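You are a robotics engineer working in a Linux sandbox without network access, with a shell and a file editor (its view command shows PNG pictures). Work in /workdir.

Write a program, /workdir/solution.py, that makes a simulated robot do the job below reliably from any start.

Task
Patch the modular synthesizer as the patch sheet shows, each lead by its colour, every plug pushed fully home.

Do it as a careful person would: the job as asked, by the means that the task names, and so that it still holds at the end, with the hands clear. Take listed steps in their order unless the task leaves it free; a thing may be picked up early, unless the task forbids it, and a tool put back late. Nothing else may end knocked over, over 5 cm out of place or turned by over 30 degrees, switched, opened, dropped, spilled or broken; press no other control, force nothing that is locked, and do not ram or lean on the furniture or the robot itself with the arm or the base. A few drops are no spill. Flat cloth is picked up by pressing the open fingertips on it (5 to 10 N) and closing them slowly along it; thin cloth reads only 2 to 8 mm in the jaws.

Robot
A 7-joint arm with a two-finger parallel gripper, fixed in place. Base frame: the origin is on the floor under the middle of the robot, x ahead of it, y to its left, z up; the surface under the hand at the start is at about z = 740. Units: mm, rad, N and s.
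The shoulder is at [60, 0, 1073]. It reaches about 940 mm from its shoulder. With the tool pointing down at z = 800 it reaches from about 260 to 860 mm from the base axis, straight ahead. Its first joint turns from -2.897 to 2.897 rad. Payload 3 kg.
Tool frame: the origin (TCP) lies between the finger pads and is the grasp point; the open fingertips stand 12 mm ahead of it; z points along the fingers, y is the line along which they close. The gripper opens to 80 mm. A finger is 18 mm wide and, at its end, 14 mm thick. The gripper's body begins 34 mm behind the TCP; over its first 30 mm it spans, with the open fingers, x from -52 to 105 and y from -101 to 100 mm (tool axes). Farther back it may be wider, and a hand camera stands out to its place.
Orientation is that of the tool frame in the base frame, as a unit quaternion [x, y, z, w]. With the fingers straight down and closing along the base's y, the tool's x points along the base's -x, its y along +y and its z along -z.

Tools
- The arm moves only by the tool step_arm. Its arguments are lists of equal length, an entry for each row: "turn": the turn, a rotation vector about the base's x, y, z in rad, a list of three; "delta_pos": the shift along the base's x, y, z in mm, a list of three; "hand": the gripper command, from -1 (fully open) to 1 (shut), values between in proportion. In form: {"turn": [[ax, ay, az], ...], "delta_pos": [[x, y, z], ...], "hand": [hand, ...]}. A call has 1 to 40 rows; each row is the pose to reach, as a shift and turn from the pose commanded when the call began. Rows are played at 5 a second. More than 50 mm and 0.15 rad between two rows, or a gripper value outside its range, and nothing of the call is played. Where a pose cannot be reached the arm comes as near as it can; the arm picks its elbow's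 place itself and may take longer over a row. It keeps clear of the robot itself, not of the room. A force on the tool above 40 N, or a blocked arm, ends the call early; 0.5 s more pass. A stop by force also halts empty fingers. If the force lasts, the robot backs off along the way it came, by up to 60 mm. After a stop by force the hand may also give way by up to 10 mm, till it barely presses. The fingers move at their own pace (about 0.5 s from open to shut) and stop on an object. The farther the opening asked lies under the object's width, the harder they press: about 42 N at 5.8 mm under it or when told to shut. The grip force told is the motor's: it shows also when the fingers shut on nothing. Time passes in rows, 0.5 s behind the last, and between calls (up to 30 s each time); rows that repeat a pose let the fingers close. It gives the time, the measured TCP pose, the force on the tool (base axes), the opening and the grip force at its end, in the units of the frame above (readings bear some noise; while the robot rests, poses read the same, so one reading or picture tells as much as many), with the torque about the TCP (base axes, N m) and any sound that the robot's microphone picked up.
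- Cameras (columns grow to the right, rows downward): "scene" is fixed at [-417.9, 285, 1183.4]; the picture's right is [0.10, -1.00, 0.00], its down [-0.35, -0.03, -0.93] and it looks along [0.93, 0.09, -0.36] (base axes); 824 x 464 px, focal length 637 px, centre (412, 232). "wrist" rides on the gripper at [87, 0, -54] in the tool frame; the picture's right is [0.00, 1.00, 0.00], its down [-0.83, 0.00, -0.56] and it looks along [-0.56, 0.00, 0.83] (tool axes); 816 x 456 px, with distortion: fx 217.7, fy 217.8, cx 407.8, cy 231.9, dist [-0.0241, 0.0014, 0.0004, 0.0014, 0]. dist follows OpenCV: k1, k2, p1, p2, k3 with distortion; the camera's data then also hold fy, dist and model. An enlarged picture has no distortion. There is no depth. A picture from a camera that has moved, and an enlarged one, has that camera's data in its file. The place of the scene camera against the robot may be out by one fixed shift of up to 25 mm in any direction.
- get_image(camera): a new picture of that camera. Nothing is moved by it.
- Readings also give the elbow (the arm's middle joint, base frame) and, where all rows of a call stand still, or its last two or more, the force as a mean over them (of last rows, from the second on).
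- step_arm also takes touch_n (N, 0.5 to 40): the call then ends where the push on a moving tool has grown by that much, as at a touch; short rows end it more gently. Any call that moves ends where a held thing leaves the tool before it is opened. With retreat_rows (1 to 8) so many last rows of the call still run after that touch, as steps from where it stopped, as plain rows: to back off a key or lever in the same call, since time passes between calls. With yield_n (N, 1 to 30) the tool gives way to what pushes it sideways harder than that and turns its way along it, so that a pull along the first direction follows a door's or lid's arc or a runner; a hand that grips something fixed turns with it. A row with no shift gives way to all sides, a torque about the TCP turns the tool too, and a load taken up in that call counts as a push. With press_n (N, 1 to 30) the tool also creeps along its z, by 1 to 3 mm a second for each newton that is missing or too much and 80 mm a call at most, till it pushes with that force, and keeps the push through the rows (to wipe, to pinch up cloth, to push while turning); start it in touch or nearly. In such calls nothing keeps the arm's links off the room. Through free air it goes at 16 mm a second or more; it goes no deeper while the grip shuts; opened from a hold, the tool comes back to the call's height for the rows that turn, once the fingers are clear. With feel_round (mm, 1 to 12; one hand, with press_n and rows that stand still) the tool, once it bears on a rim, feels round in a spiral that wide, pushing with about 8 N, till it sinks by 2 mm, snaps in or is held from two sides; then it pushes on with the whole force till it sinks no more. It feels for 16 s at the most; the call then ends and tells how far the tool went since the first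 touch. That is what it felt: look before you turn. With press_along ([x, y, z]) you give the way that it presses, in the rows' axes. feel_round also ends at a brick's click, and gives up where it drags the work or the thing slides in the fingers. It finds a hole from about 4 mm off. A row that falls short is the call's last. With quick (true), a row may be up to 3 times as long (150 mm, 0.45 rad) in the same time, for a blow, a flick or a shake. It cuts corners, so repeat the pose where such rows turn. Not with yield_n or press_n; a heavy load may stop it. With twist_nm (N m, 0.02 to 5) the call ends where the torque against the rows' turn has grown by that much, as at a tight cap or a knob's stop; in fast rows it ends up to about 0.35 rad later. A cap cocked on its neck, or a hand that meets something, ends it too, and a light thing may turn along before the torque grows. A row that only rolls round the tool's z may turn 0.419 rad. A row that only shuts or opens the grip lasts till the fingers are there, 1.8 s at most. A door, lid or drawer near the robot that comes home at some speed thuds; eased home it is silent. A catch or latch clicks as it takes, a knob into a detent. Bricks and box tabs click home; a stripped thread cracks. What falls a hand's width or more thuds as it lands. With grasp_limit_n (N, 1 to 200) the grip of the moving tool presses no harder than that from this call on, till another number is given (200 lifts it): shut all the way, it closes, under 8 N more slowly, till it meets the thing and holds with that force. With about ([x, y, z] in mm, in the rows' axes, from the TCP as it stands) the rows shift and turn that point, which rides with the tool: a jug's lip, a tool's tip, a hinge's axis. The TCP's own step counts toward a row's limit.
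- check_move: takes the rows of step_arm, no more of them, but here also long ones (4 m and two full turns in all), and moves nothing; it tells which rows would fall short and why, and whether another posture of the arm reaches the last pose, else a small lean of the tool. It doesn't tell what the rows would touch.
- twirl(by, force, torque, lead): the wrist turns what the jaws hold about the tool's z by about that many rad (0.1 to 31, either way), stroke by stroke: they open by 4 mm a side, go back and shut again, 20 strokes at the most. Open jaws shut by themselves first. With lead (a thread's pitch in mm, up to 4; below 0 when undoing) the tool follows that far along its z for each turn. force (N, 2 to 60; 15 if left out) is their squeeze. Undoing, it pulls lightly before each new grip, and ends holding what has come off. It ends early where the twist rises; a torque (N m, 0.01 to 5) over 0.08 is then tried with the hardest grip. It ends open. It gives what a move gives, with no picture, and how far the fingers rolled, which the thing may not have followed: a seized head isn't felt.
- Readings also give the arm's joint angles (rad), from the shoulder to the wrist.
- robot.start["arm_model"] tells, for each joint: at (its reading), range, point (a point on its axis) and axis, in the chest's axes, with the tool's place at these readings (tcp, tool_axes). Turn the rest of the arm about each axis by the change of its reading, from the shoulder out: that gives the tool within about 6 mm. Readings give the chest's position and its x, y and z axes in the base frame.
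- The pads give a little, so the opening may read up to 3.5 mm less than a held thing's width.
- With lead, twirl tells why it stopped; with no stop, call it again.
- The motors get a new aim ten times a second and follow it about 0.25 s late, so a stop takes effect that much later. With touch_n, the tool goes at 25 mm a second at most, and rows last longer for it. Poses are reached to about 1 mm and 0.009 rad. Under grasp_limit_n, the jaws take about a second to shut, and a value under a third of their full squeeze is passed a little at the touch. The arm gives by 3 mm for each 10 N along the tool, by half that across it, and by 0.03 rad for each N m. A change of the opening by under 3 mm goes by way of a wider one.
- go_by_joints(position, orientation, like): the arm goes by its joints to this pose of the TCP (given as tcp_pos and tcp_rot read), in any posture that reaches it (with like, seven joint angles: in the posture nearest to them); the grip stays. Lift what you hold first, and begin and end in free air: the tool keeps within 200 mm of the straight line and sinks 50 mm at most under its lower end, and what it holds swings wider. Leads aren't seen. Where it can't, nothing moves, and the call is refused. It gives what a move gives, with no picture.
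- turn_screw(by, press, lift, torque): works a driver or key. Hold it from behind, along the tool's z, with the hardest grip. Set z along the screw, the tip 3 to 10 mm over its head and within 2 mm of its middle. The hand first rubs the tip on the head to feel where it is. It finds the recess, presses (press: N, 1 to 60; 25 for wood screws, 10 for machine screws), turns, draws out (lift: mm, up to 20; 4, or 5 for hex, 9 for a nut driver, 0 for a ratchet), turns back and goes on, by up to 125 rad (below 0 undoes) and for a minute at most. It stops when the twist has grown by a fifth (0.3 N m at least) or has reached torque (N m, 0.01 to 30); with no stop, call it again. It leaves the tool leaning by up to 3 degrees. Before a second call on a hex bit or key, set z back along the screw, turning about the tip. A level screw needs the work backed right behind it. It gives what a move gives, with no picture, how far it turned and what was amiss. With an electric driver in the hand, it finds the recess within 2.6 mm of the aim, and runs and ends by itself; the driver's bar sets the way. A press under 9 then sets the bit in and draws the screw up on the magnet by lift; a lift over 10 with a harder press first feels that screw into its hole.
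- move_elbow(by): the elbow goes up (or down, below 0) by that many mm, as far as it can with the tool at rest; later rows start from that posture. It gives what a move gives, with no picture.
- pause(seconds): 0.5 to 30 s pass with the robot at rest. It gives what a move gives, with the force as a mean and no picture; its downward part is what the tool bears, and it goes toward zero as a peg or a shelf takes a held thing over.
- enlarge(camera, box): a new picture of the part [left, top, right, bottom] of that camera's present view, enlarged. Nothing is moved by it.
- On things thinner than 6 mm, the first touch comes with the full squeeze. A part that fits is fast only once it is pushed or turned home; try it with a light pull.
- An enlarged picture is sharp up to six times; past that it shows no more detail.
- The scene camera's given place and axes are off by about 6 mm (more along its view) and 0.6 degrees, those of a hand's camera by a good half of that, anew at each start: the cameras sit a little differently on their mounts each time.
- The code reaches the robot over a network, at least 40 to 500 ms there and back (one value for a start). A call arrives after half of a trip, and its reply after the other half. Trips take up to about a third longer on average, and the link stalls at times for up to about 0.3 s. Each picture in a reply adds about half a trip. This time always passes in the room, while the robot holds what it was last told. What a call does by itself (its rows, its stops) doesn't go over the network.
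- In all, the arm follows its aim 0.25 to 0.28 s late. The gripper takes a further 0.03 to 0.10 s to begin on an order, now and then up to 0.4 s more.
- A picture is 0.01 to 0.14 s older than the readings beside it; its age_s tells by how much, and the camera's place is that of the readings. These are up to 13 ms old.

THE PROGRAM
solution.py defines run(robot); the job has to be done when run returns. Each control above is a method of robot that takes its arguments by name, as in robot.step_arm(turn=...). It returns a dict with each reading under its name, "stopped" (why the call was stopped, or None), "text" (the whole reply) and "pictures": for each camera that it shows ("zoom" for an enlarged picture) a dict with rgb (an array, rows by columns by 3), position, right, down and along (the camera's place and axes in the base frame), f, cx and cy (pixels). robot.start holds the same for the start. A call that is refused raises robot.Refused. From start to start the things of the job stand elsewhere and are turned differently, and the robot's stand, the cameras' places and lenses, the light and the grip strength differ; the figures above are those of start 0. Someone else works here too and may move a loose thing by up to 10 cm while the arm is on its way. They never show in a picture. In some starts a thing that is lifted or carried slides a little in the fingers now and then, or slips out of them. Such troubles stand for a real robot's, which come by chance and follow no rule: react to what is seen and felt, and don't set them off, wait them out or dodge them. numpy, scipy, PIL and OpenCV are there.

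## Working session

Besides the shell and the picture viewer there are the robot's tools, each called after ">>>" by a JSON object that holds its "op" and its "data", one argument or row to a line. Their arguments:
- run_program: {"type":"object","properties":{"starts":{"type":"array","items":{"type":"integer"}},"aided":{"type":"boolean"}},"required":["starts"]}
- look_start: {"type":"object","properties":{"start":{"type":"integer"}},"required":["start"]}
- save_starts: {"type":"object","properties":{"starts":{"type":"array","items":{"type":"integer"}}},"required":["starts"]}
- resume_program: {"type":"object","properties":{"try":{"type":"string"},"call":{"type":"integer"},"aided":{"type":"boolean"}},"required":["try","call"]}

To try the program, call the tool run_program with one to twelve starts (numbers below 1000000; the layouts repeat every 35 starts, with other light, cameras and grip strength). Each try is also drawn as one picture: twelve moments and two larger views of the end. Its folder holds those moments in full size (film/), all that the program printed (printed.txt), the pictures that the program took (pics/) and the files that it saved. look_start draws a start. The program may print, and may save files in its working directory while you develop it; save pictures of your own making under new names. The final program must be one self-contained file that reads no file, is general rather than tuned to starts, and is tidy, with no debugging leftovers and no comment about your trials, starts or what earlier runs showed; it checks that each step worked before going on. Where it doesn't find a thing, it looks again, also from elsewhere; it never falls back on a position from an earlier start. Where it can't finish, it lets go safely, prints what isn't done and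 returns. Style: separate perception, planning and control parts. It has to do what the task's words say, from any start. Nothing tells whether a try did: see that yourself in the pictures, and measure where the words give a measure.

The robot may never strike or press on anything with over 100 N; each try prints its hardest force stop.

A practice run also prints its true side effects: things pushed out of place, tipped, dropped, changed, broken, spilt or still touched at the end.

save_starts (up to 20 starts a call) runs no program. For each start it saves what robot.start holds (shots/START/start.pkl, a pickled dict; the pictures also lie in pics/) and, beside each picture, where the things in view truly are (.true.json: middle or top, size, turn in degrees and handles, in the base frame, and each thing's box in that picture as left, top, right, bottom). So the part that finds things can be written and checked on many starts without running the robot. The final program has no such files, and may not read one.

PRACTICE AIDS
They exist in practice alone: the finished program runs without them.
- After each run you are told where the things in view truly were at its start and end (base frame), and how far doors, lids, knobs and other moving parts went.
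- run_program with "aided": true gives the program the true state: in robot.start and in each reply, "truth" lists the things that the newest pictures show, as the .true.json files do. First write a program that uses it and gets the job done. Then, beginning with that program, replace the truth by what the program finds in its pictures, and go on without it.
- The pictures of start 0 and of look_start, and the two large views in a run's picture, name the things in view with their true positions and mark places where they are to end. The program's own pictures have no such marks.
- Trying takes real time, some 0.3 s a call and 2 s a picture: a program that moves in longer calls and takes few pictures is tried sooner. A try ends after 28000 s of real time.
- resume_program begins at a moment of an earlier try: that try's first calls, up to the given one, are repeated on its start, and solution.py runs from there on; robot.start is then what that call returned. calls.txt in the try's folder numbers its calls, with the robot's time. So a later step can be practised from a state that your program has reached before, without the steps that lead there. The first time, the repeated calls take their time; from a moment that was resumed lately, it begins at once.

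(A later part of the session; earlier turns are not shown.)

>>> {"op": "run_program", "data": {
  "starts": [4,8,9,10,13,20,23,30,33,19]
}}

```text
start 4: the program ran to its end; ended at 18 s after 13 calls; force stops 0; side effects: none; picture: runs/010_start4/film.png
truly, at the start (base frame, mm): blue patch lead middle [455.0, 688.0, 742.0]; blue patch plug middle [366.0, 653.0, 745.0], turned -73.0 degrees; blue patch plug middle [380.0, 609.0, 745.0], turned -73.0 degrees; red patch lead middle [438.0, 580.0, 742.0]; red patch plug middle [341.0, 523.0, 745.0], turned -48.0 degrees; red patch plug middle [371.0, 489.0, 745.0], turned -48.0 degrees; green patch lead middle [416.0, 328.0, 742.0]; green patch plug middle [288.0, 474.0, 745.0], turned -142.0 degrees; green patch plug middle [543.0, 182.0, 745.0], turned -142.0 degrees; orange patch lead middle [719.0, 149.0, 744.0]; orange patch plug middle [618.0, 97.0, 745.0], turned -52.0 degrees; orange patch plug middle [648.0, 63.0, 745.0], turned -52.0 degrees; purple patch lead middle [786.0, 170.0, 742.0]; purple patch plug middle [752.0, 68.0, 745.0], turned -3.0 degrees; purple patch plug middle [777.0, 56.0, 745.0], turned -14.0 degrees; modular synthesizer middle [571.0, 362.0, 768.0], turned -37.0 degrees
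truly, at the end (base frame, mm): blue patch lead middle [455.0, 688.0, 742.0]; blue patch plug middle [366.0, 653.0, 745.0], turned -73.0 degrees; blue patch plug middle [380.0, 609.0, 745.0], turned -73.0 degrees; red patch lead middle [438.0, 580.0, 742.0]; red patch plug middle [341.0, 523.0, 745.0], turned -48.0 degrees; red patch plug middle [371.0, 489.0, 745.0], turned -48.0 degrees; green patch lead middle [416.0, 328.0, 742.0]; green patch plug middle [288.0, 474.0, 745.0], turned -142.0 degrees; green patch plug middle [543.0, 182.0, 745.0], turned -142.0 degrees; orange patch lead middle [719.0, 149.0, 744.0]; orange patch plug middle [618.0, 97.0, 745.0], turned -52.0 degrees; orange patch plug middle [648.0, 63.0, 745.0], turned -52.0 degrees; purple patch lead middle [786.0, 170.0, 742.0]; purple patch plug middle [752.0, 68.0, 745.0], turned -3.0 degrees; purple patch plug middle [777.0, 56.0, 745.0], turned -14.0 degrees; modular synthesizer middle [571.0, 362.0, 768.0], turned -37.0 degrees
real time 23 s, calls 14

start 8: the program ran to its end; ended at 17 s after 13 calls; force stops 0; side effects: none; picture: runs/010_start8/film.png
truly, at the start (base frame, mm): blue patch lead middle [395.0, 511.0, 742.0]; blue patch plug middle [315.0, 431.0, 745.0], turned -33.0 degrees; blue patch plug middle [354.0, 405.0, 745.0], turned -33.0 degrees; red patch lead middle [360.0, 338.0, 742.0]; red patch plug middle [250.0, 312.0, 745.0], turned -65.0 degrees; red patch plug middle [269.0, 270.0, 745.0], turned -65.0 degrees; green patch lead middle [496.0, -17.0, 742.0]; green patch plug middle [364.0, 125.0, 745.0], turned -140.0 degrees; green patch plug middle [629.0, -158.0, 745.0], turned -140.0 degrees; orange patch lead middle [741.0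, 25.0, 742.0]; orange patch plug middle [663.0, -57.0, 745.0], turned -55.0 degrees; purple patch lead middle [798.0, -36.0, 742.0]; purple patch plug middle [725.0, -123.0, 745.0], turned -28.0 degrees; purple patch plug middle [766.0, -144.0, 745.0], turned -28.0 degrees; modular synthesizer middle [513.0, 157.0, 768.0], turned -43.0 degrees; patch sheet middle [676.0, 337.0, 873.0], turned -43.0 degrees
truly, at the end (base frame, mm): blue patch lead middle [395.0, 511.0, 742.0]; blue patch plug middle [315.0, 431.0, 745.0], turned -33.0 degrees; blue patch plug middle [354.0, 405.0, 745.0], turned -33.0 degrees; red patch lead middle [360.0, 338.0, 742.0]; red patch plug middle [250.0, 312.0, 745.0], turned -65.0 degrees; red patch plug middle [269.0, 270.0, 745.0], turned -65.0 degrees; green patch lead middle [496.0, -17.0, 742.0]; green patch plug middle [364.0, 125.0, 745.0], turned -140.0 degrees; green patch plug middle [629.0, -158.0, 745.0], turned -140.0 degrees; orange patch plug middle [663.0, -57.0, 745.0], turned -55.0 degrees; purple patch lead middle [798.0, -36.0, 742.0]; purple patch plug middle [725.0, -123.0, 745.0], turned -28.0 degrees; purple patch plug middle [766.0, -144.0, 745.0], turned -28.0 degrees; modular synthesizer middle [513.0, 157.0, 768.0], turned -43.0 degrees; patch sheet middle [676.0, 337.0, 873.0], turned -43.0 degrees; address label middle [214.0, 494.0, 815.0], turned -45.0 degrees
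real time 23 s, calls 14

start 9: the program ran to its end; ended at 17 s after 13 calls; force stops 0; side effects: none; picture: runs/010_start9/film.png
truly, at the start (base frame, mm): blue patch lead middle [315.0, 739.0, 744.0]; blue patch plug middle [232.0, 662.0, 745.0], turned -29.0 degrees; blue patch plug middle [272.0, 640.0, 745.0], turned -29.0 degrees; red patch lead middle [266.0, 624.0, 742.0]; red patch plug middle [191.0, 539.0, 745.0], turned -30.0 degrees; red patch plug middle [231.0, 517.0, 745.0], turned -30.0 degrees; green patch lead middle [284.0, 316.0, 742.0]; green patch plug middle [144.0, 451.0, 745.0], turned -137.0 degrees; green patch plug middle [424.0, 182.0, 745.0], turned -137.0 degrees; orange patch lead middle [721.0, 311.0, 754.0]; orange patch plug middle [655.0, 243.0, 745.0], turned -6.0 degrees; orange patch plug middle [701.0, 239.0, 745.0], turned -6.0 degrees; purple patch lead middle [750.0, 240.0, 742.0]; purple patch plug middle [686.0, 143.0, 745.0], turned -10.0 degrees; purple patch plug middle [731.0, 135.0, 745.0], turned -10.0 degrees; modular synthesizer middle [451.0, 387.0, 768.0], turned -60.0 degrees
truly, at the end (base frame, mm): blue patch lead middle [315.0, 739.0, 744.0]; blue patch plug middle [232.0, 662.0, 745.0], turned -29.0 degrees; blue patch plug middle [272.0, 640.0, 745.0], turned -29.0 degrees; red patch lead middle [266.0, 624.0, 742.0]; red patch plug middle [191.0, 539.0, 745.0], turned -30.0 degrees; red patch plug middle [231.0, 517.0, 745.0], turned -30.0 degrees; green patch lead middle [284.0, 316.0, 742.0]; green patch plug middle [144.0, 451.0, 745.0], turned -137.0 degrees; green patch plug middle [424.0, 182.0, 745.0], turned -137.0 degrees; orange patch lead middle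 [721.0, 311.0, 754.0]; purple patch lead middle [750.0, 240.0, 742.0]; purple patch plug middle [686.0, 143.0, 745.0], turned -10.0 degrees; purple patch plug middle [731.0, 135.0, 745.0], turned -10.0 degrees; modular synthesizer middle [451.0, 387.0, 768.0], turned -60.0 degrees; address label middle [143.0, 706.0, 815.0], turned -45.0 degrees; patch sheet middle [659.0, 525.0, 873.0], turned -41.0 degrees
real time 28 s, calls 14

start 10: the program ran to its end; ended at 14 s after 13 calls; force stops 0; side effects: none; picture: runs/010_start10/film.png
truly, at the start (base frame, mm): blue patch lead middle [301.0, 563.0, 742.0]; blue patch plug middle [193.0, 529.0, 745.0], turned -61.0 degrees; blue patch plug middle [215.0, 489.0, 745.0], turned -61.0 degrees; red patch lead middle [401.0, 542.0, 742.0]; red patch plug middle [298.0, 496.0, 745.0], turned -54.0 degrees; red patch plug middle [325.0, 459.0, 745.0], turned -54.0 degrees; green patch lead middle [490.0, 169.0, 742.0]; green patch plug middle [358.0, 311.0, 745.0], turned -140.0 degrees; green patch plug middle [622.0, 28.0, 745.0], turned -140.0 degrees; orange patch lead middle [777.0, 327.0, 767.0]; orange patch plug middle [741.0, 236.0, 746.0], turned -25.0 degrees; orange patch plug middle [785.0, 220.0, 745.0], turned -21.0 degrees; purple patch lead middle [719.0, 205.0, 742.0]; purple patch plug middle [648.0, 116.0, 745.0], turned -27.0 degrees; purple patch plug middle [689.0, 96.0, 745.0], turned -27.0 degrees; modular synthesizer middle [563.0, 366.0, 768.0], turned -49.0 degrees
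truly, at the end (base frame, mm): blue patch lead middle [301.0, 563.0, 742.0]; blue patch plug middle [193.0, 529.0, 745.0], turned -61.0 degrees; blue patch plug middle [215.0, 489.0, 745.0], turned -61.0 degrees; red patch lead middle [401.0, 542.0, 742.0]; red patch plug middle [298.0, 496.0, 745.0], turned -54.0 degrees; red patch plug middle [325.0, 459.0, 745.0], turned -54.0 degrees; green patch lead middle [490.0, 169.0, 742.0]; green patch plug middle [358.0, 311.0, 745.0], turned -140.0 degrees; green patch plug middle [622.0, 28.0, 745.0], turned -140.0 degrees; orange patch lead middle [777.0, 327.0, 767.0]; purple patch lead middle [719.0, 205.0, 742.0]; purple patch plug middle [648.0, 116.0, 745.0], turned -27.0 degrees; purple patch plug middle [689.0, 96.0, 745.0], turned -27.0 degrees; modular synthesizer middle [563.0, 366.0, 768.0], turned -49.0 degrees; patch sheet middle [733.0, 523.0, 873.0], turned -46.0 degrees; address label middle [249.0, 670.0, 815.0], turned -45.0 degrees
real time 28 s, calls 14

start 13: the program ran to its end; ended at 19 s after 16 calls; force stops 0; side effects: none; picture: runs/010_start13/film.png
truly, at the start (base frame, mm): blue patch lead middle [413.0, 478.0, 742.0]; blue patch plug middle [306.0, 440.0, 745.0], turned -58.0 degrees; blue patch plug middle [330.0, 401.0, 745.0], turned -58.0 degrees; red patch lead middle [375.0, 407.0, 747.0]; red patch plug middle [297.0, 326.0, 745.0], turned -30.0 degrees; red patch plug middle [337.0, 303.0, 745.0], turned -30.0 degrees; green patch lead middle [390.0, 141.0, 742.0]; green patch plug middle [245.0, 270.0, 745.0], turned -135.0 degrees; green patch plug middle [535.0, 12.0, 745.0], turned -135.0 degrees; orange patch lead middle [696.0,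 56.0, 742.0]; orange patch plug middle [623.0, -31.0, 745.0], turned -28.0 degrees; orange patch plug middle [664.0, -53.0, 745.0], turned -28.0 degrees; purple patch lead middle [837.0, 112.0, 742.0]; purple patch plug middle [791.0, 8.0, 745.0], turned -12.0 degrees; purple patch plug middle [836.0, -1.0, 745.0], turned -12.0 degrees
truly, at the end (base frame, mm): blue patch lead middle [413.0, 478.0, 742.0]; blue patch plug middle [306.0, 440.0, 745.0], turned -58.0 degrees; blue patch plug middle [330.0, 401.0, 745.0], turned -58.0 degrees; red patch lead middle [375.0, 407.0, 747.0]; red patch plug middle [297.0, 326.0, 745.0], turned -30.0 degrees; red patch plug middle [337.0, 303.0, 745.0], turned -30.0 degrees; green patch lead middle [390.0, 141.0, 742.0]; green patch plug middle [245.0, 270.0, 745.0], turned -135.0 degrees; green patch plug middle [535.0, 12.0, 745.0], turned -135.0 degrees; orange patch lead middle [696.0, 56.0, 742.0]; orange patch plug middle [623.0, -31.0, 745.0], turned -28.0 degrees; orange patch plug middle [664.0, -53.0, 745.0], turned -28.0 degrees; purple patch lead middle [837.0, 112.0, 742.0]; purple patch plug middle [791.0, 8.0, 745.0], turned -12.0 degrees; purple patch plug middle [836.0, -1.0, 745.0], turned -12.0 degrees; modular synthesizer middle [553.0, 216.0, 768.0], turned -49.0 degrees
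{'stopped': None, 'every row is in reach': '', 'pictures': {}}
{'stopped': None, 'every row is in reach': '', 'pictures': {}}
{'stopped': None, 'would fall short': 'row 3, 4 (row 3: the arm is stretched; short by 13.0 mm and 0.017 rad; no clear posture reaches the last pose from here; it does with the tool turned by [0.0, -0.524, 0.0] rad about the base axes)', 'pictures': {}}
real time 32 s, calls 17

start 20: the program ran to its end; ended at 16 s after 13 calls; force stops 0; side effects: none; picture: runs/010_start20/film.png
truly, at the start (base frame, mm): blue patch lead middle [446.0, 620.0, 742.0]; blue patch plug middle [355.0, 553.0, 745.0], turned -42.0 degrees; blue patch plug middle [389.0, 522.0, 745.0], turned -42.0 degrees; red patch lead middle [362.0, 544.0, 743.0]; red patch plug middle [283.0, 462.0, 745.0], turned -32.0 degrees; red patch plug middle [322.0, 437.0, 745.0], turned -32.0 degrees; green patch lead middle [381.0, 311.0, 742.0]; green patch plug middle [226.0, 428.0, 745.0], turned -130.0 degrees; green patch plug middle [536.0, 194.0, 745.0], turned -130.0 degrees; orange patch lead middle [738.0, 206.0, 745.0]; orange patch plug middle [652.0, 136.0, 746.0], turned -37.0 degrees; orange patch plug middle [682.0, 105.0, 746.0], turned -37.0 degrees; purple patch lead middle [690.0, 135.0, 742.0]; purple patch plug middle [650.0, 29.0, 745.0], turned -10.0 degrees; purple patch plug middle [695.0, 22.0, 745.0], turned -12.0 degrees; modular synthesizer middle [530.0, 341.0, 768.0], turned -46.0 degrees
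truly, at the end (base frame, mm): blue patch lead middle [446.0, 620.0, 742.0]; blue patch plug middle [355.0, 553.0, 745.0], turned -42.0 degrees; blue patch plug middle [389.0, 522.0, 745.0], turned -42.0 degrees; red patch lead middle [362.0, 544.0, 743.0]; red patch plug middle [283.0, 462.0, 745.0], turned -32.0 degrees; red patch plug middle [322.0, 437.0, 745.0], turned -32.0 degrees; green patch lead middle [381.0, 311.0, 742.0]; green patch plug middle [226.0, 428.0, 745.0], turned -130.0 degrees; green patch plug middle [536.0, 194.0, 745.0], turned -130.0 degrees; orange patch plug middle [652.0, 136.0, 746.0], turned -37.0 degrees; orange patch plug middle [682.0, 105.0, 746.0], turned -37.0 degrees; purple patch lead middle [690.0, 135.0, 742.0]; purple patch plug middle [650.0, 29.0, 745.0], turned -10.0 degrees; purple patch plug middle [695.0, 22.0, 745.0], turned -12.0 degrees; modular synthesizer middle [530.0, 341.0, 768.0], turned -46.0 degrees; address label middle [249.0, 670.0, 815.0], turned -45.0 degrees
real time 25 s, calls 14

start 23: the program ran to its end; ended at 14 s after 13 calls; force stops 0; side effects: none; picture: runs/010_start23/film.png
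truly, at the start (base frame, mm): blue patch lead middle [226.0, 473.0, 742.0]; blue patch plug middle [113.0, 469.0, 745.0], turned -76.0 degrees; blue patch plug middle [123.0, 424.0, 745.0], turned -76.0 degrees; red patch lead middle [309.0, 405.0, 742.0]; red patch plug middle [208.0, 352.0, 745.0], turned -51.0 degrees; red patch plug middle [237.0, 317.0, 745.0], turned -51.0 degrees; green patch lead middle [326.0, 124.0, 742.0]; green patch plug middle [193.0, 264.0, 745.0], turned -139.0 degrees; green patch plug middle [460.0, -17.0, 745.0], turned -140.0 degrees; orange patch lead middle [626.0, 102.0, 742.0]; orange patch plug middle [552.0, 16.0, 745.0], turned -29.0 degrees; orange patch plug middle [592.0, -6.0, 745.0], turned -29.0 degrees; purple patch lead middle [638.0, 12.0, 742.0]; purple patch plug middle [560.0, -73.0, 745.0], turned -26.0 degrees; purple patch plug middle [602.0, -94.0, 745.0], turned -26.0 degrees; modular synthesizer middle [456.0, 234.0, 768.0], turned -49.0 degrees
truly, at the end (base frame, mm): blue patch lead middle [226.0, 473.0, 742.0]; blue patch plug middle [113.0, 469.0, 745.0], turned -76.0 degrees; blue patch plug middle [123.0, 424.0, 745.0], turned -76.0 degrees; red patch lead middle [309.0, 405.0, 742.0]; red patch plug middle [208.0, 352.0, 745.0], turned -51.0 degrees; red patch plug middle [237.0, 317.0, 745.0], turned -51.0 degrees; green patch lead middle [326.0, 124.0, 742.0]; green patch plug middle [193.0, 264.0, 745.0], turned -139.0 degrees; green patch plug middle [460.0, -17.0, 745.0], turned -140.0 degrees; orange patch plug middle [552.0, 16.0, 745.0], turned -29.0 degrees; orange patch plug middle [592.0, -6.0, 745.0], turned -29.0 degrees; purple patch lead middle [638.0, 12.0, 742.0]; purple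 patch plug middle [560.0, -73.0, 745.0], turned -26.0 degrees; purple patch plug middle [602.0, -94.0, 745.0], turned -26.0 degrees; modular synthesizer middle [456.0, 234.0, 768.0], turned -49.0 degrees; address label middle [143.0, 564.0, 815.0], turned -45.0 degrees
real time 22 s, calls 14

start 30: the program ran to its end; ended at 14 s after 13 calls; force stops 0; side effects: none; picture: runs/010_start30/film.png
truly, at the start (base frame, mm): blue patch lead middle [400.0, 594.0, 742.0]; blue patch plug middle [316.0, 528.0, 745.0], turned -40.0 degrees; blue patch plug middle [350.0, 498.0, 745.0], turned -40.0 degrees; red patch lead middle [410.0, 408.0, 742.0]; red patch plug middle [298.0, 388.0, 745.0], turned -68.0 degrees; red patch plug middle [315.0, 345.0, 745.0], turned -68.0 degrees; green patch lead middle [369.0, 158.0, 742.0]; green patch plug middle [246.0, 308.0, 745.0], turned -143.0 degrees; green patch plug middle [493.0, 9.0, 745.0], turned -144.0 degrees; orange patch plug middle [611.0, 1.0, 745.0], turned -30.0 degrees; orange patch plug middle [650.0, -23.0, 745.0], turned -30.0 degrees; purple patch lead middle [752.0, -51.0, 742.0]; purple patch plug middle [649.0, -97.0, 745.0], turned -54.0 degrees; purple patch plug middle [676.0, -134.0, 745.0], turned -54.0 degrees; address label middle [214.0, 564.0, 815.0], turned -45.0 degrees; label feeder middle [232.0, 583.0, 777.0], turned -45.0 degrees
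truly, at the end (base frame, mm): blue patch lead middle [400.0, 594.0, 742.0]; blue patch plug middle [316.0, 528.0, 745.0], turned -40.0 degrees; blue patch plug middle [350.0, 498.0, 745.0], turned -40.0 degrees; red patch lead middle [410.0, 408.0, 742.0]; red patch plug middle [298.0, 388.0, 745.0], turned -68.0 degrees; red patch plug middle [315.0, 345.0, 745.0], turned -68.0 degrees; green patch lead middle [369.0, 158.0, 742.0]; green patch plug middle [246.0, 308.0, 745.0], turned -143.0 degrees; green patch plug middle [493.0, 9.0, 745.0], turned -144.0 degrees; orange patch plug middle [611.0, 1.0, 745.0], turned -30.0 degrees; orange patch plug middle [650.0, -23.0, 745.0], turned -30.0 degrees; purple patch lead middle [752.0, -51.0, 742.0]; purple patch plug middle [649.0, -97.0, 745.0], turned -54.0 degrees; purple patch plug middle [676.0, -134.0, 745.0], turned -54.0 degrees; modular synthesizer middle [509.0, 219.0, 768.0], turned -41.0 degrees; address label middle [214.0, 564.0, 815.0], turned -45.0 degrees
real time 24 s, calls 14

start 33: the program ran to its end; ended at 14 s after 13 calls; force stops 0; side effects: none; picture: runs/010_start33/film.png
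truly, at the start (base frame, mm): blue patch lead middle [364.0, 487.0, 742.0]; blue patch plug middle [266.0, 430.0, 745.0], turned -48.0 degrees; blue patch plug middle [296.0, 396.0, 745.0], turned -48.0 degrees; red patch lead middle [521.0, 472.0, 742.0]; red patch plug middle [408.0, 459.0, 745.0], turned -72.0 degrees; red patch plug middle [423.0, 416.0, 745.0], turned -72.0 degrees; green patch lead middle [471.0, 180.0, 742.0]; green patch plug middle [327.0, 311.0, 745.0], turned -136.0 degrees; green patch plug middle [614.0, 49.0, 745.0], turned -136.0 degrees; orange patch lead middle [871.0, 193.0, 761.0]; orange patch plug middle [824.0, 135.0, 745.0], turned -25.0 degrees; orange patch plug middle [865.0, 111.0, 745.0], turned -29.0 degrees; purple patch lead middle [809.0, 130.0, 744.0]; purple patch plug middle [733.0, 47.0, 745.0], turned -31.0 degrees; purple patch plug middle [772.0, 23.0, 745.0], turned -31.0 degrees; address label middle [320.0, 600.0, 815.0], turned -45.0 degrees
truly, at the end (base frame, mm): blue patch lead middle [364.0, 487.0, 742.0]; blue patch plug middle [266.0, 430.0, 745.0], turned -48.0 degrees; blue patch plug middle [296.0, 396.0, 745.0], turned -48.0 degrees; red patch lead middle [521.0, 472.0, 742.0]; red patch plug middle [408.0, 459.0, 745.0], turned -72.0 degrees; red patch plug middle [423.0, 416.0, 745.0], turned -72.0 degrees; green patch lead middle [471.0, 180.0, 742.0]; green patch plug middle [327.0, 311.0, 745.0], turned -136.0 degrees; green patch plug middle [614.0, 49.0, 745.0], turned -136.0 degrees; orange patch lead middle [871.0, 193.0, 761.0]; orange patch plug middle [824.0, 135.0, 745.0], turned -25.0 degrees; orange patch plug middle [865.0, 111.0, 745.0], turned -29.0 degrees; purple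 patch lead middle [809.0, 130.0, 744.0]; purple patch plug middle [733.0, 47.0, 745.0], turned -31.0 degrees; purple patch plug middle [772.0, 23.0, 745.0], turned -31.0 degrees; modular synthesizer middle [637.0, 294.0, 768.0], turned -42.0 degrees
real time 29 s, calls 14

start 19: the program ran to its end; ended at 15 s after 13 calls; force stops 0; side effects: none; picture: runs/010_start19/film.png
truly, at the start (base frame, mm): blue patch lead middle [192.0, 643.0, 742.0]; blue patch plug middle [95.0, 584.0, 745.0], turned -47.0 degrees; blue patch plug middle [127.0, 550.0, 745.0], turned -47.0 degrees; red patch lead middle [338.0, 620.0, 742.0]; red patch plug middle [234.0, 576.0, 745.0], turned -55.0 degrees; red patch plug middle [260.0, 538.0, 745.0], turned -55.0 degrees; green patch lead middle [399.0, 322.0, 742.0]; green patch plug middle [261.0, 458.0, 745.0], turned -138.0 degrees; green patch plug middle [537.0, 185.0, 745.0], turned -138.0 degrees; orange patch lead middle [659.0, 302.0, 742.0]; orange patch plug middle [562.0, 244.0, 745.0], turned -47.0 degrees; orange patch plug middle [593.0, 210.0, 745.0], turned -47.0 degrees; purple patch lead middle [718.0, 138.0, 742.0]; purple patch plug middle [605.0, 130.0, 745.0], turned -74.0 degrees; purple patch plug middle [618.0, 86.0, 745.0], turned -74.0 degrees; modular synthesizer middle [462.0, 443.0, 768.0], turned -45.0 degrees
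truly, at the end (base frame, mm): blue patch lead middle [192.0, 643.0, 742.0]; blue patch plug middle [95.0, 584.0, 745.0], turned -47.0 degrees; blue patch plug middle [127.0, 550.0, 745.0], turned -47.0 degrees; red patch lead middle [338.0, 620.0, 742.0]; red patch plug middle [234.0, 576.0, 745.0], turned -55.0 degrees; red patch plug middle [260.0, 538.0, 745.0], turned -55.0 degrees; green patch lead middle [399.0, 322.0, 742.0]; green patch plug middle [261.0, 458.0, 745.0], turned -138.0 degrees; green patch plug middle [537.0, 185.0, 745.0], turned -138.0 degrees; orange patch plug middle [562.0, 244.0, 745.0], turned -47.0 degrees; orange patch plug middle [593.0, 210.0, 745.0], turned -47.0 degrees; purple patch lead middle [718.0, 138.0, 742.0]; purple patch plug middle [605.0, 130.0, 745.0], turned -74.0 degrees; purple patch plug middle [618.0, 86.0, 745.0], turned -74.0 degrees; modular synthesizer middle [462.0, 443.0, 768.0], turned -45.0 degrees; patch sheet middle [616.0, 641.0, 873.0], turned -50.0 degrees
real time 25 s, calls 14
```

```bash
cd /workdir && ls -la . src dev && cat src/a_geom.py src/b_view.py src/c_panel.py
```

```text
.:
total 84
drwxr-xr-x  9 agent agent  4096 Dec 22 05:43 .
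drwxr-xr-x 22 root  root   4096 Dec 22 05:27 ..
drwxr-xr-x  2 agent agent  4096 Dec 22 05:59 dev
-rw-r--r--  1 agent agent 21123 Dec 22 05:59 lib.py
drwxr-xr-x  2 agent agent  4096 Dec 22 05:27 pics
drwxr-xr-x 22 agent agent  4096 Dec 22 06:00 runs
drwxr-xr-x 37 agent agent  4096 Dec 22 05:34 shots
-rw-r--r--  1 agent agent 23888 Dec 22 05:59 solution.py
drwxr-xr-x  2 agent agent  4096 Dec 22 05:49 src
drwxr-xr-x  3 agent agent  4096 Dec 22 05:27 start0
drwxr-xr-x  2 agent agent  4096 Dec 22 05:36 v

dev:
total 80
drwxr-xr-x 2 agent agent 4096 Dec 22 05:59 .
drwxr-xr-x 9 agent agent 4096 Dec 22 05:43 ..
-rw-r--r-- 1 agent agent 2693 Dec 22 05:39 base.py
-rwxr-xr-x 1 agent agent  113 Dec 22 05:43 build.sh
-rw-r--r-- 1 agent agent 1601 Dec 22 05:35 e1.py
-rw-r--r-- 1 agent agent 1557 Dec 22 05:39 e2.py
-rw-r--r-- 1 agent agent 1863 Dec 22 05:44 e3.py
-rw-r--r-- 1 agent agent 1827 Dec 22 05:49 e4.py
-rw-r--r-- 1 agent agent 1632 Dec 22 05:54 e5.py
-rw-r--r-- 1 agent agent 1191 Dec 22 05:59 e6.py
-rw-r--r-- 1 agent agent 1574 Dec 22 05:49 rec.py
-rw-r--r-- 1 agent agent 2797 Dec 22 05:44 rough.json
-rw-r--r-- 1 agent agent 2065 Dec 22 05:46 t_cal.py
-rw-r--r-- 1 agent agent  814 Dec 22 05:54 t_chk.py
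-rw-r--r-- 1 agent agent 1622 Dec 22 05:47 t_col.py
-rw-r--r-- 1 agent agent  967 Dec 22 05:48 t_held.py
-rw-r--r-- 1 agent agent  806 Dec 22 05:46 t_mv.py
-rw-r--r-- 1 agent agent  691 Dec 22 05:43 t_panel.py
-rw-r--r-- 1 agent agent 1627 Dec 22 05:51 t_shape.py
-rw-r--r-- 1 agent agent 1878 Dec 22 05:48 util.py

src:
total 32
drwxr-xr-x 2 agent agent 4096 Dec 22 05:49 .
drwxr-xr-x 9 agent agent 4096 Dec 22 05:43 ..
-rw-r--r-- 1 agent agent 3929 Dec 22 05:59 a_geom.py
-rw-r--r-- 1 agent agent 3835 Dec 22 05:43 b_view.py
-rw-r--r-- 1 agent agent 3695 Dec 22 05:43 c_panel.py
-rw-r--r-- 1 agent agent 6394 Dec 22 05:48 d_plug.py
-rw-r--r-- 1 agent agent 3270 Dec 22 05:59 p_arm.py
"""Patches a modular synthesizer as its patch sheet shows.

Each plug is picked up from above, stood upright in a light grip by rolling its tip against the
synthesizer's case, and pushed into its jack under the eye of the hand camera.
Lengths are in mm, angles in rad and forces in N; places are in the robot's base frame.
"""
import itertools
from dataclasses import dataclass

import cv2
import numpy as np
from scipy import ndimage
from scipy.optimize import least_squares
from scipy.spatial.transform import Rotation

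# ======================================================================================
# The things and the hand
# ======================================================================================

UP = np.array([0.0, 0.0, 1.0])
TABLE_GUESS = 740.0
SHOULDER = np.array([60.0, 0.0, 1073.0])
ROLL_RANGE = (-2.0, 3.57)

# Lead colours: hue and its half range in degrees, and the least saturation.
COLOURS = {"blue": (221.0, 22.0, 0.38), "red": (2.0, 11.0, 0.42), "green": (128.0, 35.0, 0.27),
           "orange": (25.0, 11.0, 0.55), "purple": (276.0, 26.0, 0.26)}

# Plug: distances from its tip, and radii.
PIN_LENGTH, BARREL_END, PLUG_LENGTH = 14.0, 40.0, 50.0
PIN_RADIUS, BARREL_RADIUS, TAIL_RADII, CABLE_RADIUS = 1.75, 5.5, (3.8, 2.6), 2.0

# Synthesizer, in its own frame: x along the modules, y to the back, z up from the panel.
MODULES, ROWS = 5, 3
MODULE_PITCH = 66.04
MODULE_SHADES = (0.75, 0.3, 0.72, 0.66, 0.3)
PANEL_HALF_DEPTH = 64.25
ROW_PLACES = ((-17.0, 12.0), (17.0, -16.0), (-17.0, -44.0))
JACKS = np.array([[(m - 2) * MODULE_PITCH + x, y, 0.0] for m in range(MODULES) for x, y in ROW_PLACES])
CASE_HALF = np.array([179.0, 73.0])
PANEL_HEIGHT, CASE_HEIGHT = 52.0, 56.0

# ======================================================================================
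# Geometry
# ======================================================================================


def unit(v):
    v = np.asarray(v, float)
    return v / max(np.linalg.norm(v), 1e-9)


def level(v):
    """The horizontal direction of v."""
    return unit([v[0], v[1], 0.0])


def heading(angle):
    return np.array([np.cos(angle), np.sin(angle), 0.0])


def turn(vector):
    return Rotation.from_rotvec(vector).as_matrix()


def turn_between(start, end):
    return Rotation.from_matrix(end @ start.T).as_rotvec()


def angle_between(a, b):
    return float(np.arccos(np.clip(unit(a) @ unit(b), -1.0, 1.0)))


def axes(z, x):
    """The rotation whose z axis is z and whose x axis is as near to x as can be."""
    z = unit(z)
    x = unit(x - z * (x @ z))
    return np.column_stack([x, np.cross(z, x), z])


@dataclass
class Pose:
    p: np.ndarray
    R: np.ndarray

    def out(self, local):
        """Base coordinates of points given in this frame."""
        return np.asarray(local, float) @ self.R.T + self.p

    def into(self, points):
        """This frame's coordinates of points given in the base frame."""
        return (np.asarray(points, float) - self.p) @ self.R

    def shifted(self, by):
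        return Pose(self.p + by, self.R)

    @staticmethod
    def placing(local, at, R):
        """The pose with axes R that puts its point `local` at `at`."""
        return Pose(at - R @ np.asarray(local, float), R)


def wrist_roll(pose):
    """How far the tool is turned from having its camera towards the shoulder, within the wrist's range."""
    return lean_and_yaw(pose)[2] - np.pi - bearing(pose.p)


def bearing(point):
    return float(np.arctan2(point[1] - SHOULDER[1], point[0] - SHOULDER[0]))


def lean_and_yaw(pose):
    """A tool pose's lean from straight down (a level rotation vector) and its unwound yaw."""
    normal = np.cross(-UP, pose.R[:, 2])
    lean = unit(normal) * angle_between(-UP, pose.R[:, 2])
    x = turn(-lean) @ pose.R[:, 0]
    cut = bearing(pose.p) + sum(ROLL_RANGE) / 2
    return np.array([lean[0], lean[1], cut + (np.arctan2(x[1], x[0]) - cut) % (2 * np.pi)])


# ======================================================================================
# Perception: pictures
# ======================================================================================


class View:
    """A picture with its camera. `mount` corrects the camera's stated place (shift, turn)."""

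    def __init__(self, picture, mount=None):
        self.rgb = picture["rgb"]
        stated = np.column_stack([picture["right"], picture["down"], picture["along"]])
        self.stated = Pose(np.array(picture["position"], float), Rotation.from_matrix(stated).as_matrix())
        self.focal = np.array([picture["f"], picture.get("fy", picture["f"])], float)
        self.centre = np.array([picture["cx"], picture["cy"]], float) - 0.5
        self.dist = np.array(picture.get("dist", np.zeros(5)), float)
        self.size = np.array(self.rgb.shape[1::-1])
        self.set_mount(np.zeros(6) if mount is None else mount)

    def set_mount(self, mount):
        self.pose = Pose(self.stated.out(mount[:3]), self.stated.R @ turn(mount[3:]))

    def project(self, points):
        """Pixels of points; those behind or far beside the camera land outside the picture."""
        local = self.pose.into(points)
        depth = np.maximum(local[..., 2], 1e-3)
        x, y = local[..., 0] / depth, local[..., 1] / depth
        r2 = np.minimum(x * x + y * y, 9.0)
        k1, k2, p1, p2, k3 = self.dist
        gain = 1 + r2 * (k1 + r2 * (k2 + r2 * k3))
        xy = np.clip(x * y, -9.0, 9.0)
        bent = np.stack([x * gain + 2 * p1 * xy + p2 * (r2 + 2 * np.minimum(x * x, 9.0)),
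                         y * gain + 2 * p2 * xy + p1 * (r2 + 2 * np.minimum(y * y, 9.0))], -1)
        return np.clip(bent * self.focal + self.centre, -1e4, 1e4)

    def rays(self, pixels):
        pixels = np.asarray(pixels, float)
        matrix = np.array([[self.focal[0], 0, self.centre[0]], [0, self.focal[1], self.centre[1]], [0, 0, 1]])
        flat = cv2.undistortPoints(pixels.reshape(-1, 1, 2), matrix, self.dist).reshape(pixels.shape)
        rays = np.concatenate([flat, np.ones(flat.shape[:-1] + (1,))], -1) @ self.pose.R.T
        return rays / np.linalg.norm(rays, axis=-1, keepdims=True)

    def on_plane(self, pixels, point, normal=UP):
        rays = self.rays(pixels)
        return self.pose.p + rays * (((point - self.pose.p) @ normal) / (rays @ normal))[..., None]

    def shows(self, pixels, margin=0):
        return np.all((pixels >= margin) & (pixels <= self.size - 1 - margin), axis=-1)

    def scale(self, points):
        """Pixels per mm at these points."""
        return self.focal[0] / np.maximum(self.pose.into(points)[..., 2], 1.0)

    def sample(self, image, points, outside=0):
        """Values of an image of this view at the pixels of points."""
        return pick(image, self.project(points), outside)


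def pick(image, pixels, outside=0):
    """Interpolated values of an image at pixels of any shape (..., 2)."""
    flat = pixels.reshape(-1, 2).astype(np.float32)
    count = len(flat)
    block = np.zeros((-(-count // 1024) * 1024, 2), np.float32)
    block[:count] = flat
    values = cv2.remap(image, block.reshape(-1, 1024, 2), None, cv2.INTER_LINEAR,
                       borderMode=cv2.BORDER_CONSTANT, borderValue=(outside,) * 4)
    return values.reshape((-1,) + image.shape[2:])[:count].reshape(pixels.shape[:-1] + image.shape[2:])


def plane_grid(pose, half_x, half_y, step):
    """Points of a frame's xy plane, as rows along y and columns along x."""
    xs = np.arange(-round(half_x / step), round(half_x / step) + 1) * step
    ys = np.arange(-round(half_y / step), round(half_y / step) + 1) * step
    x, y = np.meshgrid(xs, ys)
    return pose.out(np.stack([x, y, np.zeros_like(x)], -1))


def grey(rgb):
    return cv2.cvtColor(rgb, cv2.COLOR_RGB2GRAY).astype(np.float32)


# ======================================================================================
# Perception: the synthesizer
# ======================================================================================


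def flat_pose(x, y, z, yaw):
    return Pose(np.array([x, y, z], float), turn(UP * yaw))


def panel_template(step):
    """The panel's pattern of light and dark modules in their dark case."""
    local = plane_grid(flat_pose(0, 0, 0, 0), CASE_HALF[0], PANEL_HALF_DEPTH + 5, step)
    module = np.floor(local[..., 0] / MODULE_PITCH + MODULES / 2).astype(int)
    inside = (module >= 0) & (module < MODULES) & (np.abs(local[..., 1]) < PANEL_HALF_DEPTH)
    shade = np.where(inside, np.take(MODULE_SHADES, module, mode="clip"), 0.22)
    return cv2.GaussianBlur(shade.astype(np.float32), (0, 0), 3.0 / step)


def match_panel(view, around, reach, yaws, step):
    """The best match of the panel's pattern near a point of its plane: (score, pose)."""
    template, shades = panel_template(step), grey(view.rgb)
    best = (-1.0, None)
    for yaw in yaws:
        grid = plane_grid(flat_pose(*around, yaw), reach + CASE_HALF[0], reach + CASE_HALF[1], step)
        plan = cv2.GaussianBlur(view.sample(shades, grid, float(shades.mean())), (0, 0), 3.0 / step)
        scores = cv2.matchTemplate(plan, template, cv2.TM_CCOEFF_NORMED)
        _, score, _, (col, row) = cv2.minMaxLoc(scores)
        if score > best[0]:
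            middle = grid[row + template.shape[0] // 2, col + template.shape[1] // 2]
            best = (score, flat_pose(*middle, yaw))
    return best


def yaw_of(pose):
    return float(np.arctan2(pose.R[1, 0], pose.R[0, 0]))


def find_panel(view, around, reach):
    """The panel's rough pose in one view: (score, pose). Its front faces the robot's side."""
    facing = np.arctan2(around[1], around[0]) - np.pi / 2
    _, rough = match_panel(view, around, reach, facing + np.radians(np.arange(-90, 91, 6)), 6.0)
    return max((match_panel(view, rough.p + UP * lift, 45.0, yaw_of(rough) + np.radians(np.arange(-5, 5.1, 1.0)), 2.0)
                for lift in (-8.0, 0.0, 8.0)), key=lambda match: match[0])


def jack_pixels(view, panel, reach):
    """The jacks that a view shows within `reach` of where they are expected: (indices, pixels)."""
    step, span = 0.25, 9.5
    radius = np.linalg.norm(plane_grid(flat_pose(0, 0, 0, 0), span, span, step), axis=-1)
    ring = np.exp(-0.5 * ((radius - 7.2) / 0.45) ** 2)
    hole = 1 / (1 + np.exp((radius - 2.1) / 0.3))
    shades = grey(view.rgb)
    found, pixels = [], []
    for index, jack in enumerate(JACKS):
        at = panel.out(jack)
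        grid = plane_grid(Pose(at, panel.R), span + reach, span + reach, step)
        if not view.shows(view.project(at), 12 * view.scale(at)):
            continue
        dark_module = MODULE_SHADES[index // ROWS] < 0.5
        template = (1.5 * ring - 0.6 * hole if dark_module else -0.5 * ring - hole).astype(np.float32)
        scores = cv2.matchTemplate(view.sample(shades, grid), template, cv2.TM_CCOEFF_NORMED)
        _, score, _, (col, row) = cv2.minMaxLoc(scores)
        if score < 0.55 or not (0 < col < scores.shape[1] - 1 and 0 < row < scores.shape[0] - 1):
            continue
        peak = np.array([col + peak_offset(scores[row, col - 1:col + 2]), row + peak_offset(scores[row - 1:row + 2, col])])
        offset = (peak - (scores.shape[0] - 1) / 2) * step
        found.append(index)
        pixels.append(view.project(panel.out(jack + [*offset, 0.0])))
    return np.array(found, int), np.array(pixels).reshape(-1, 2)


def peak_offset(three):
    left, middle, right = three
    return 0.5 * (left - right) / min(left - 2 * middle + right, -1e-9)
```

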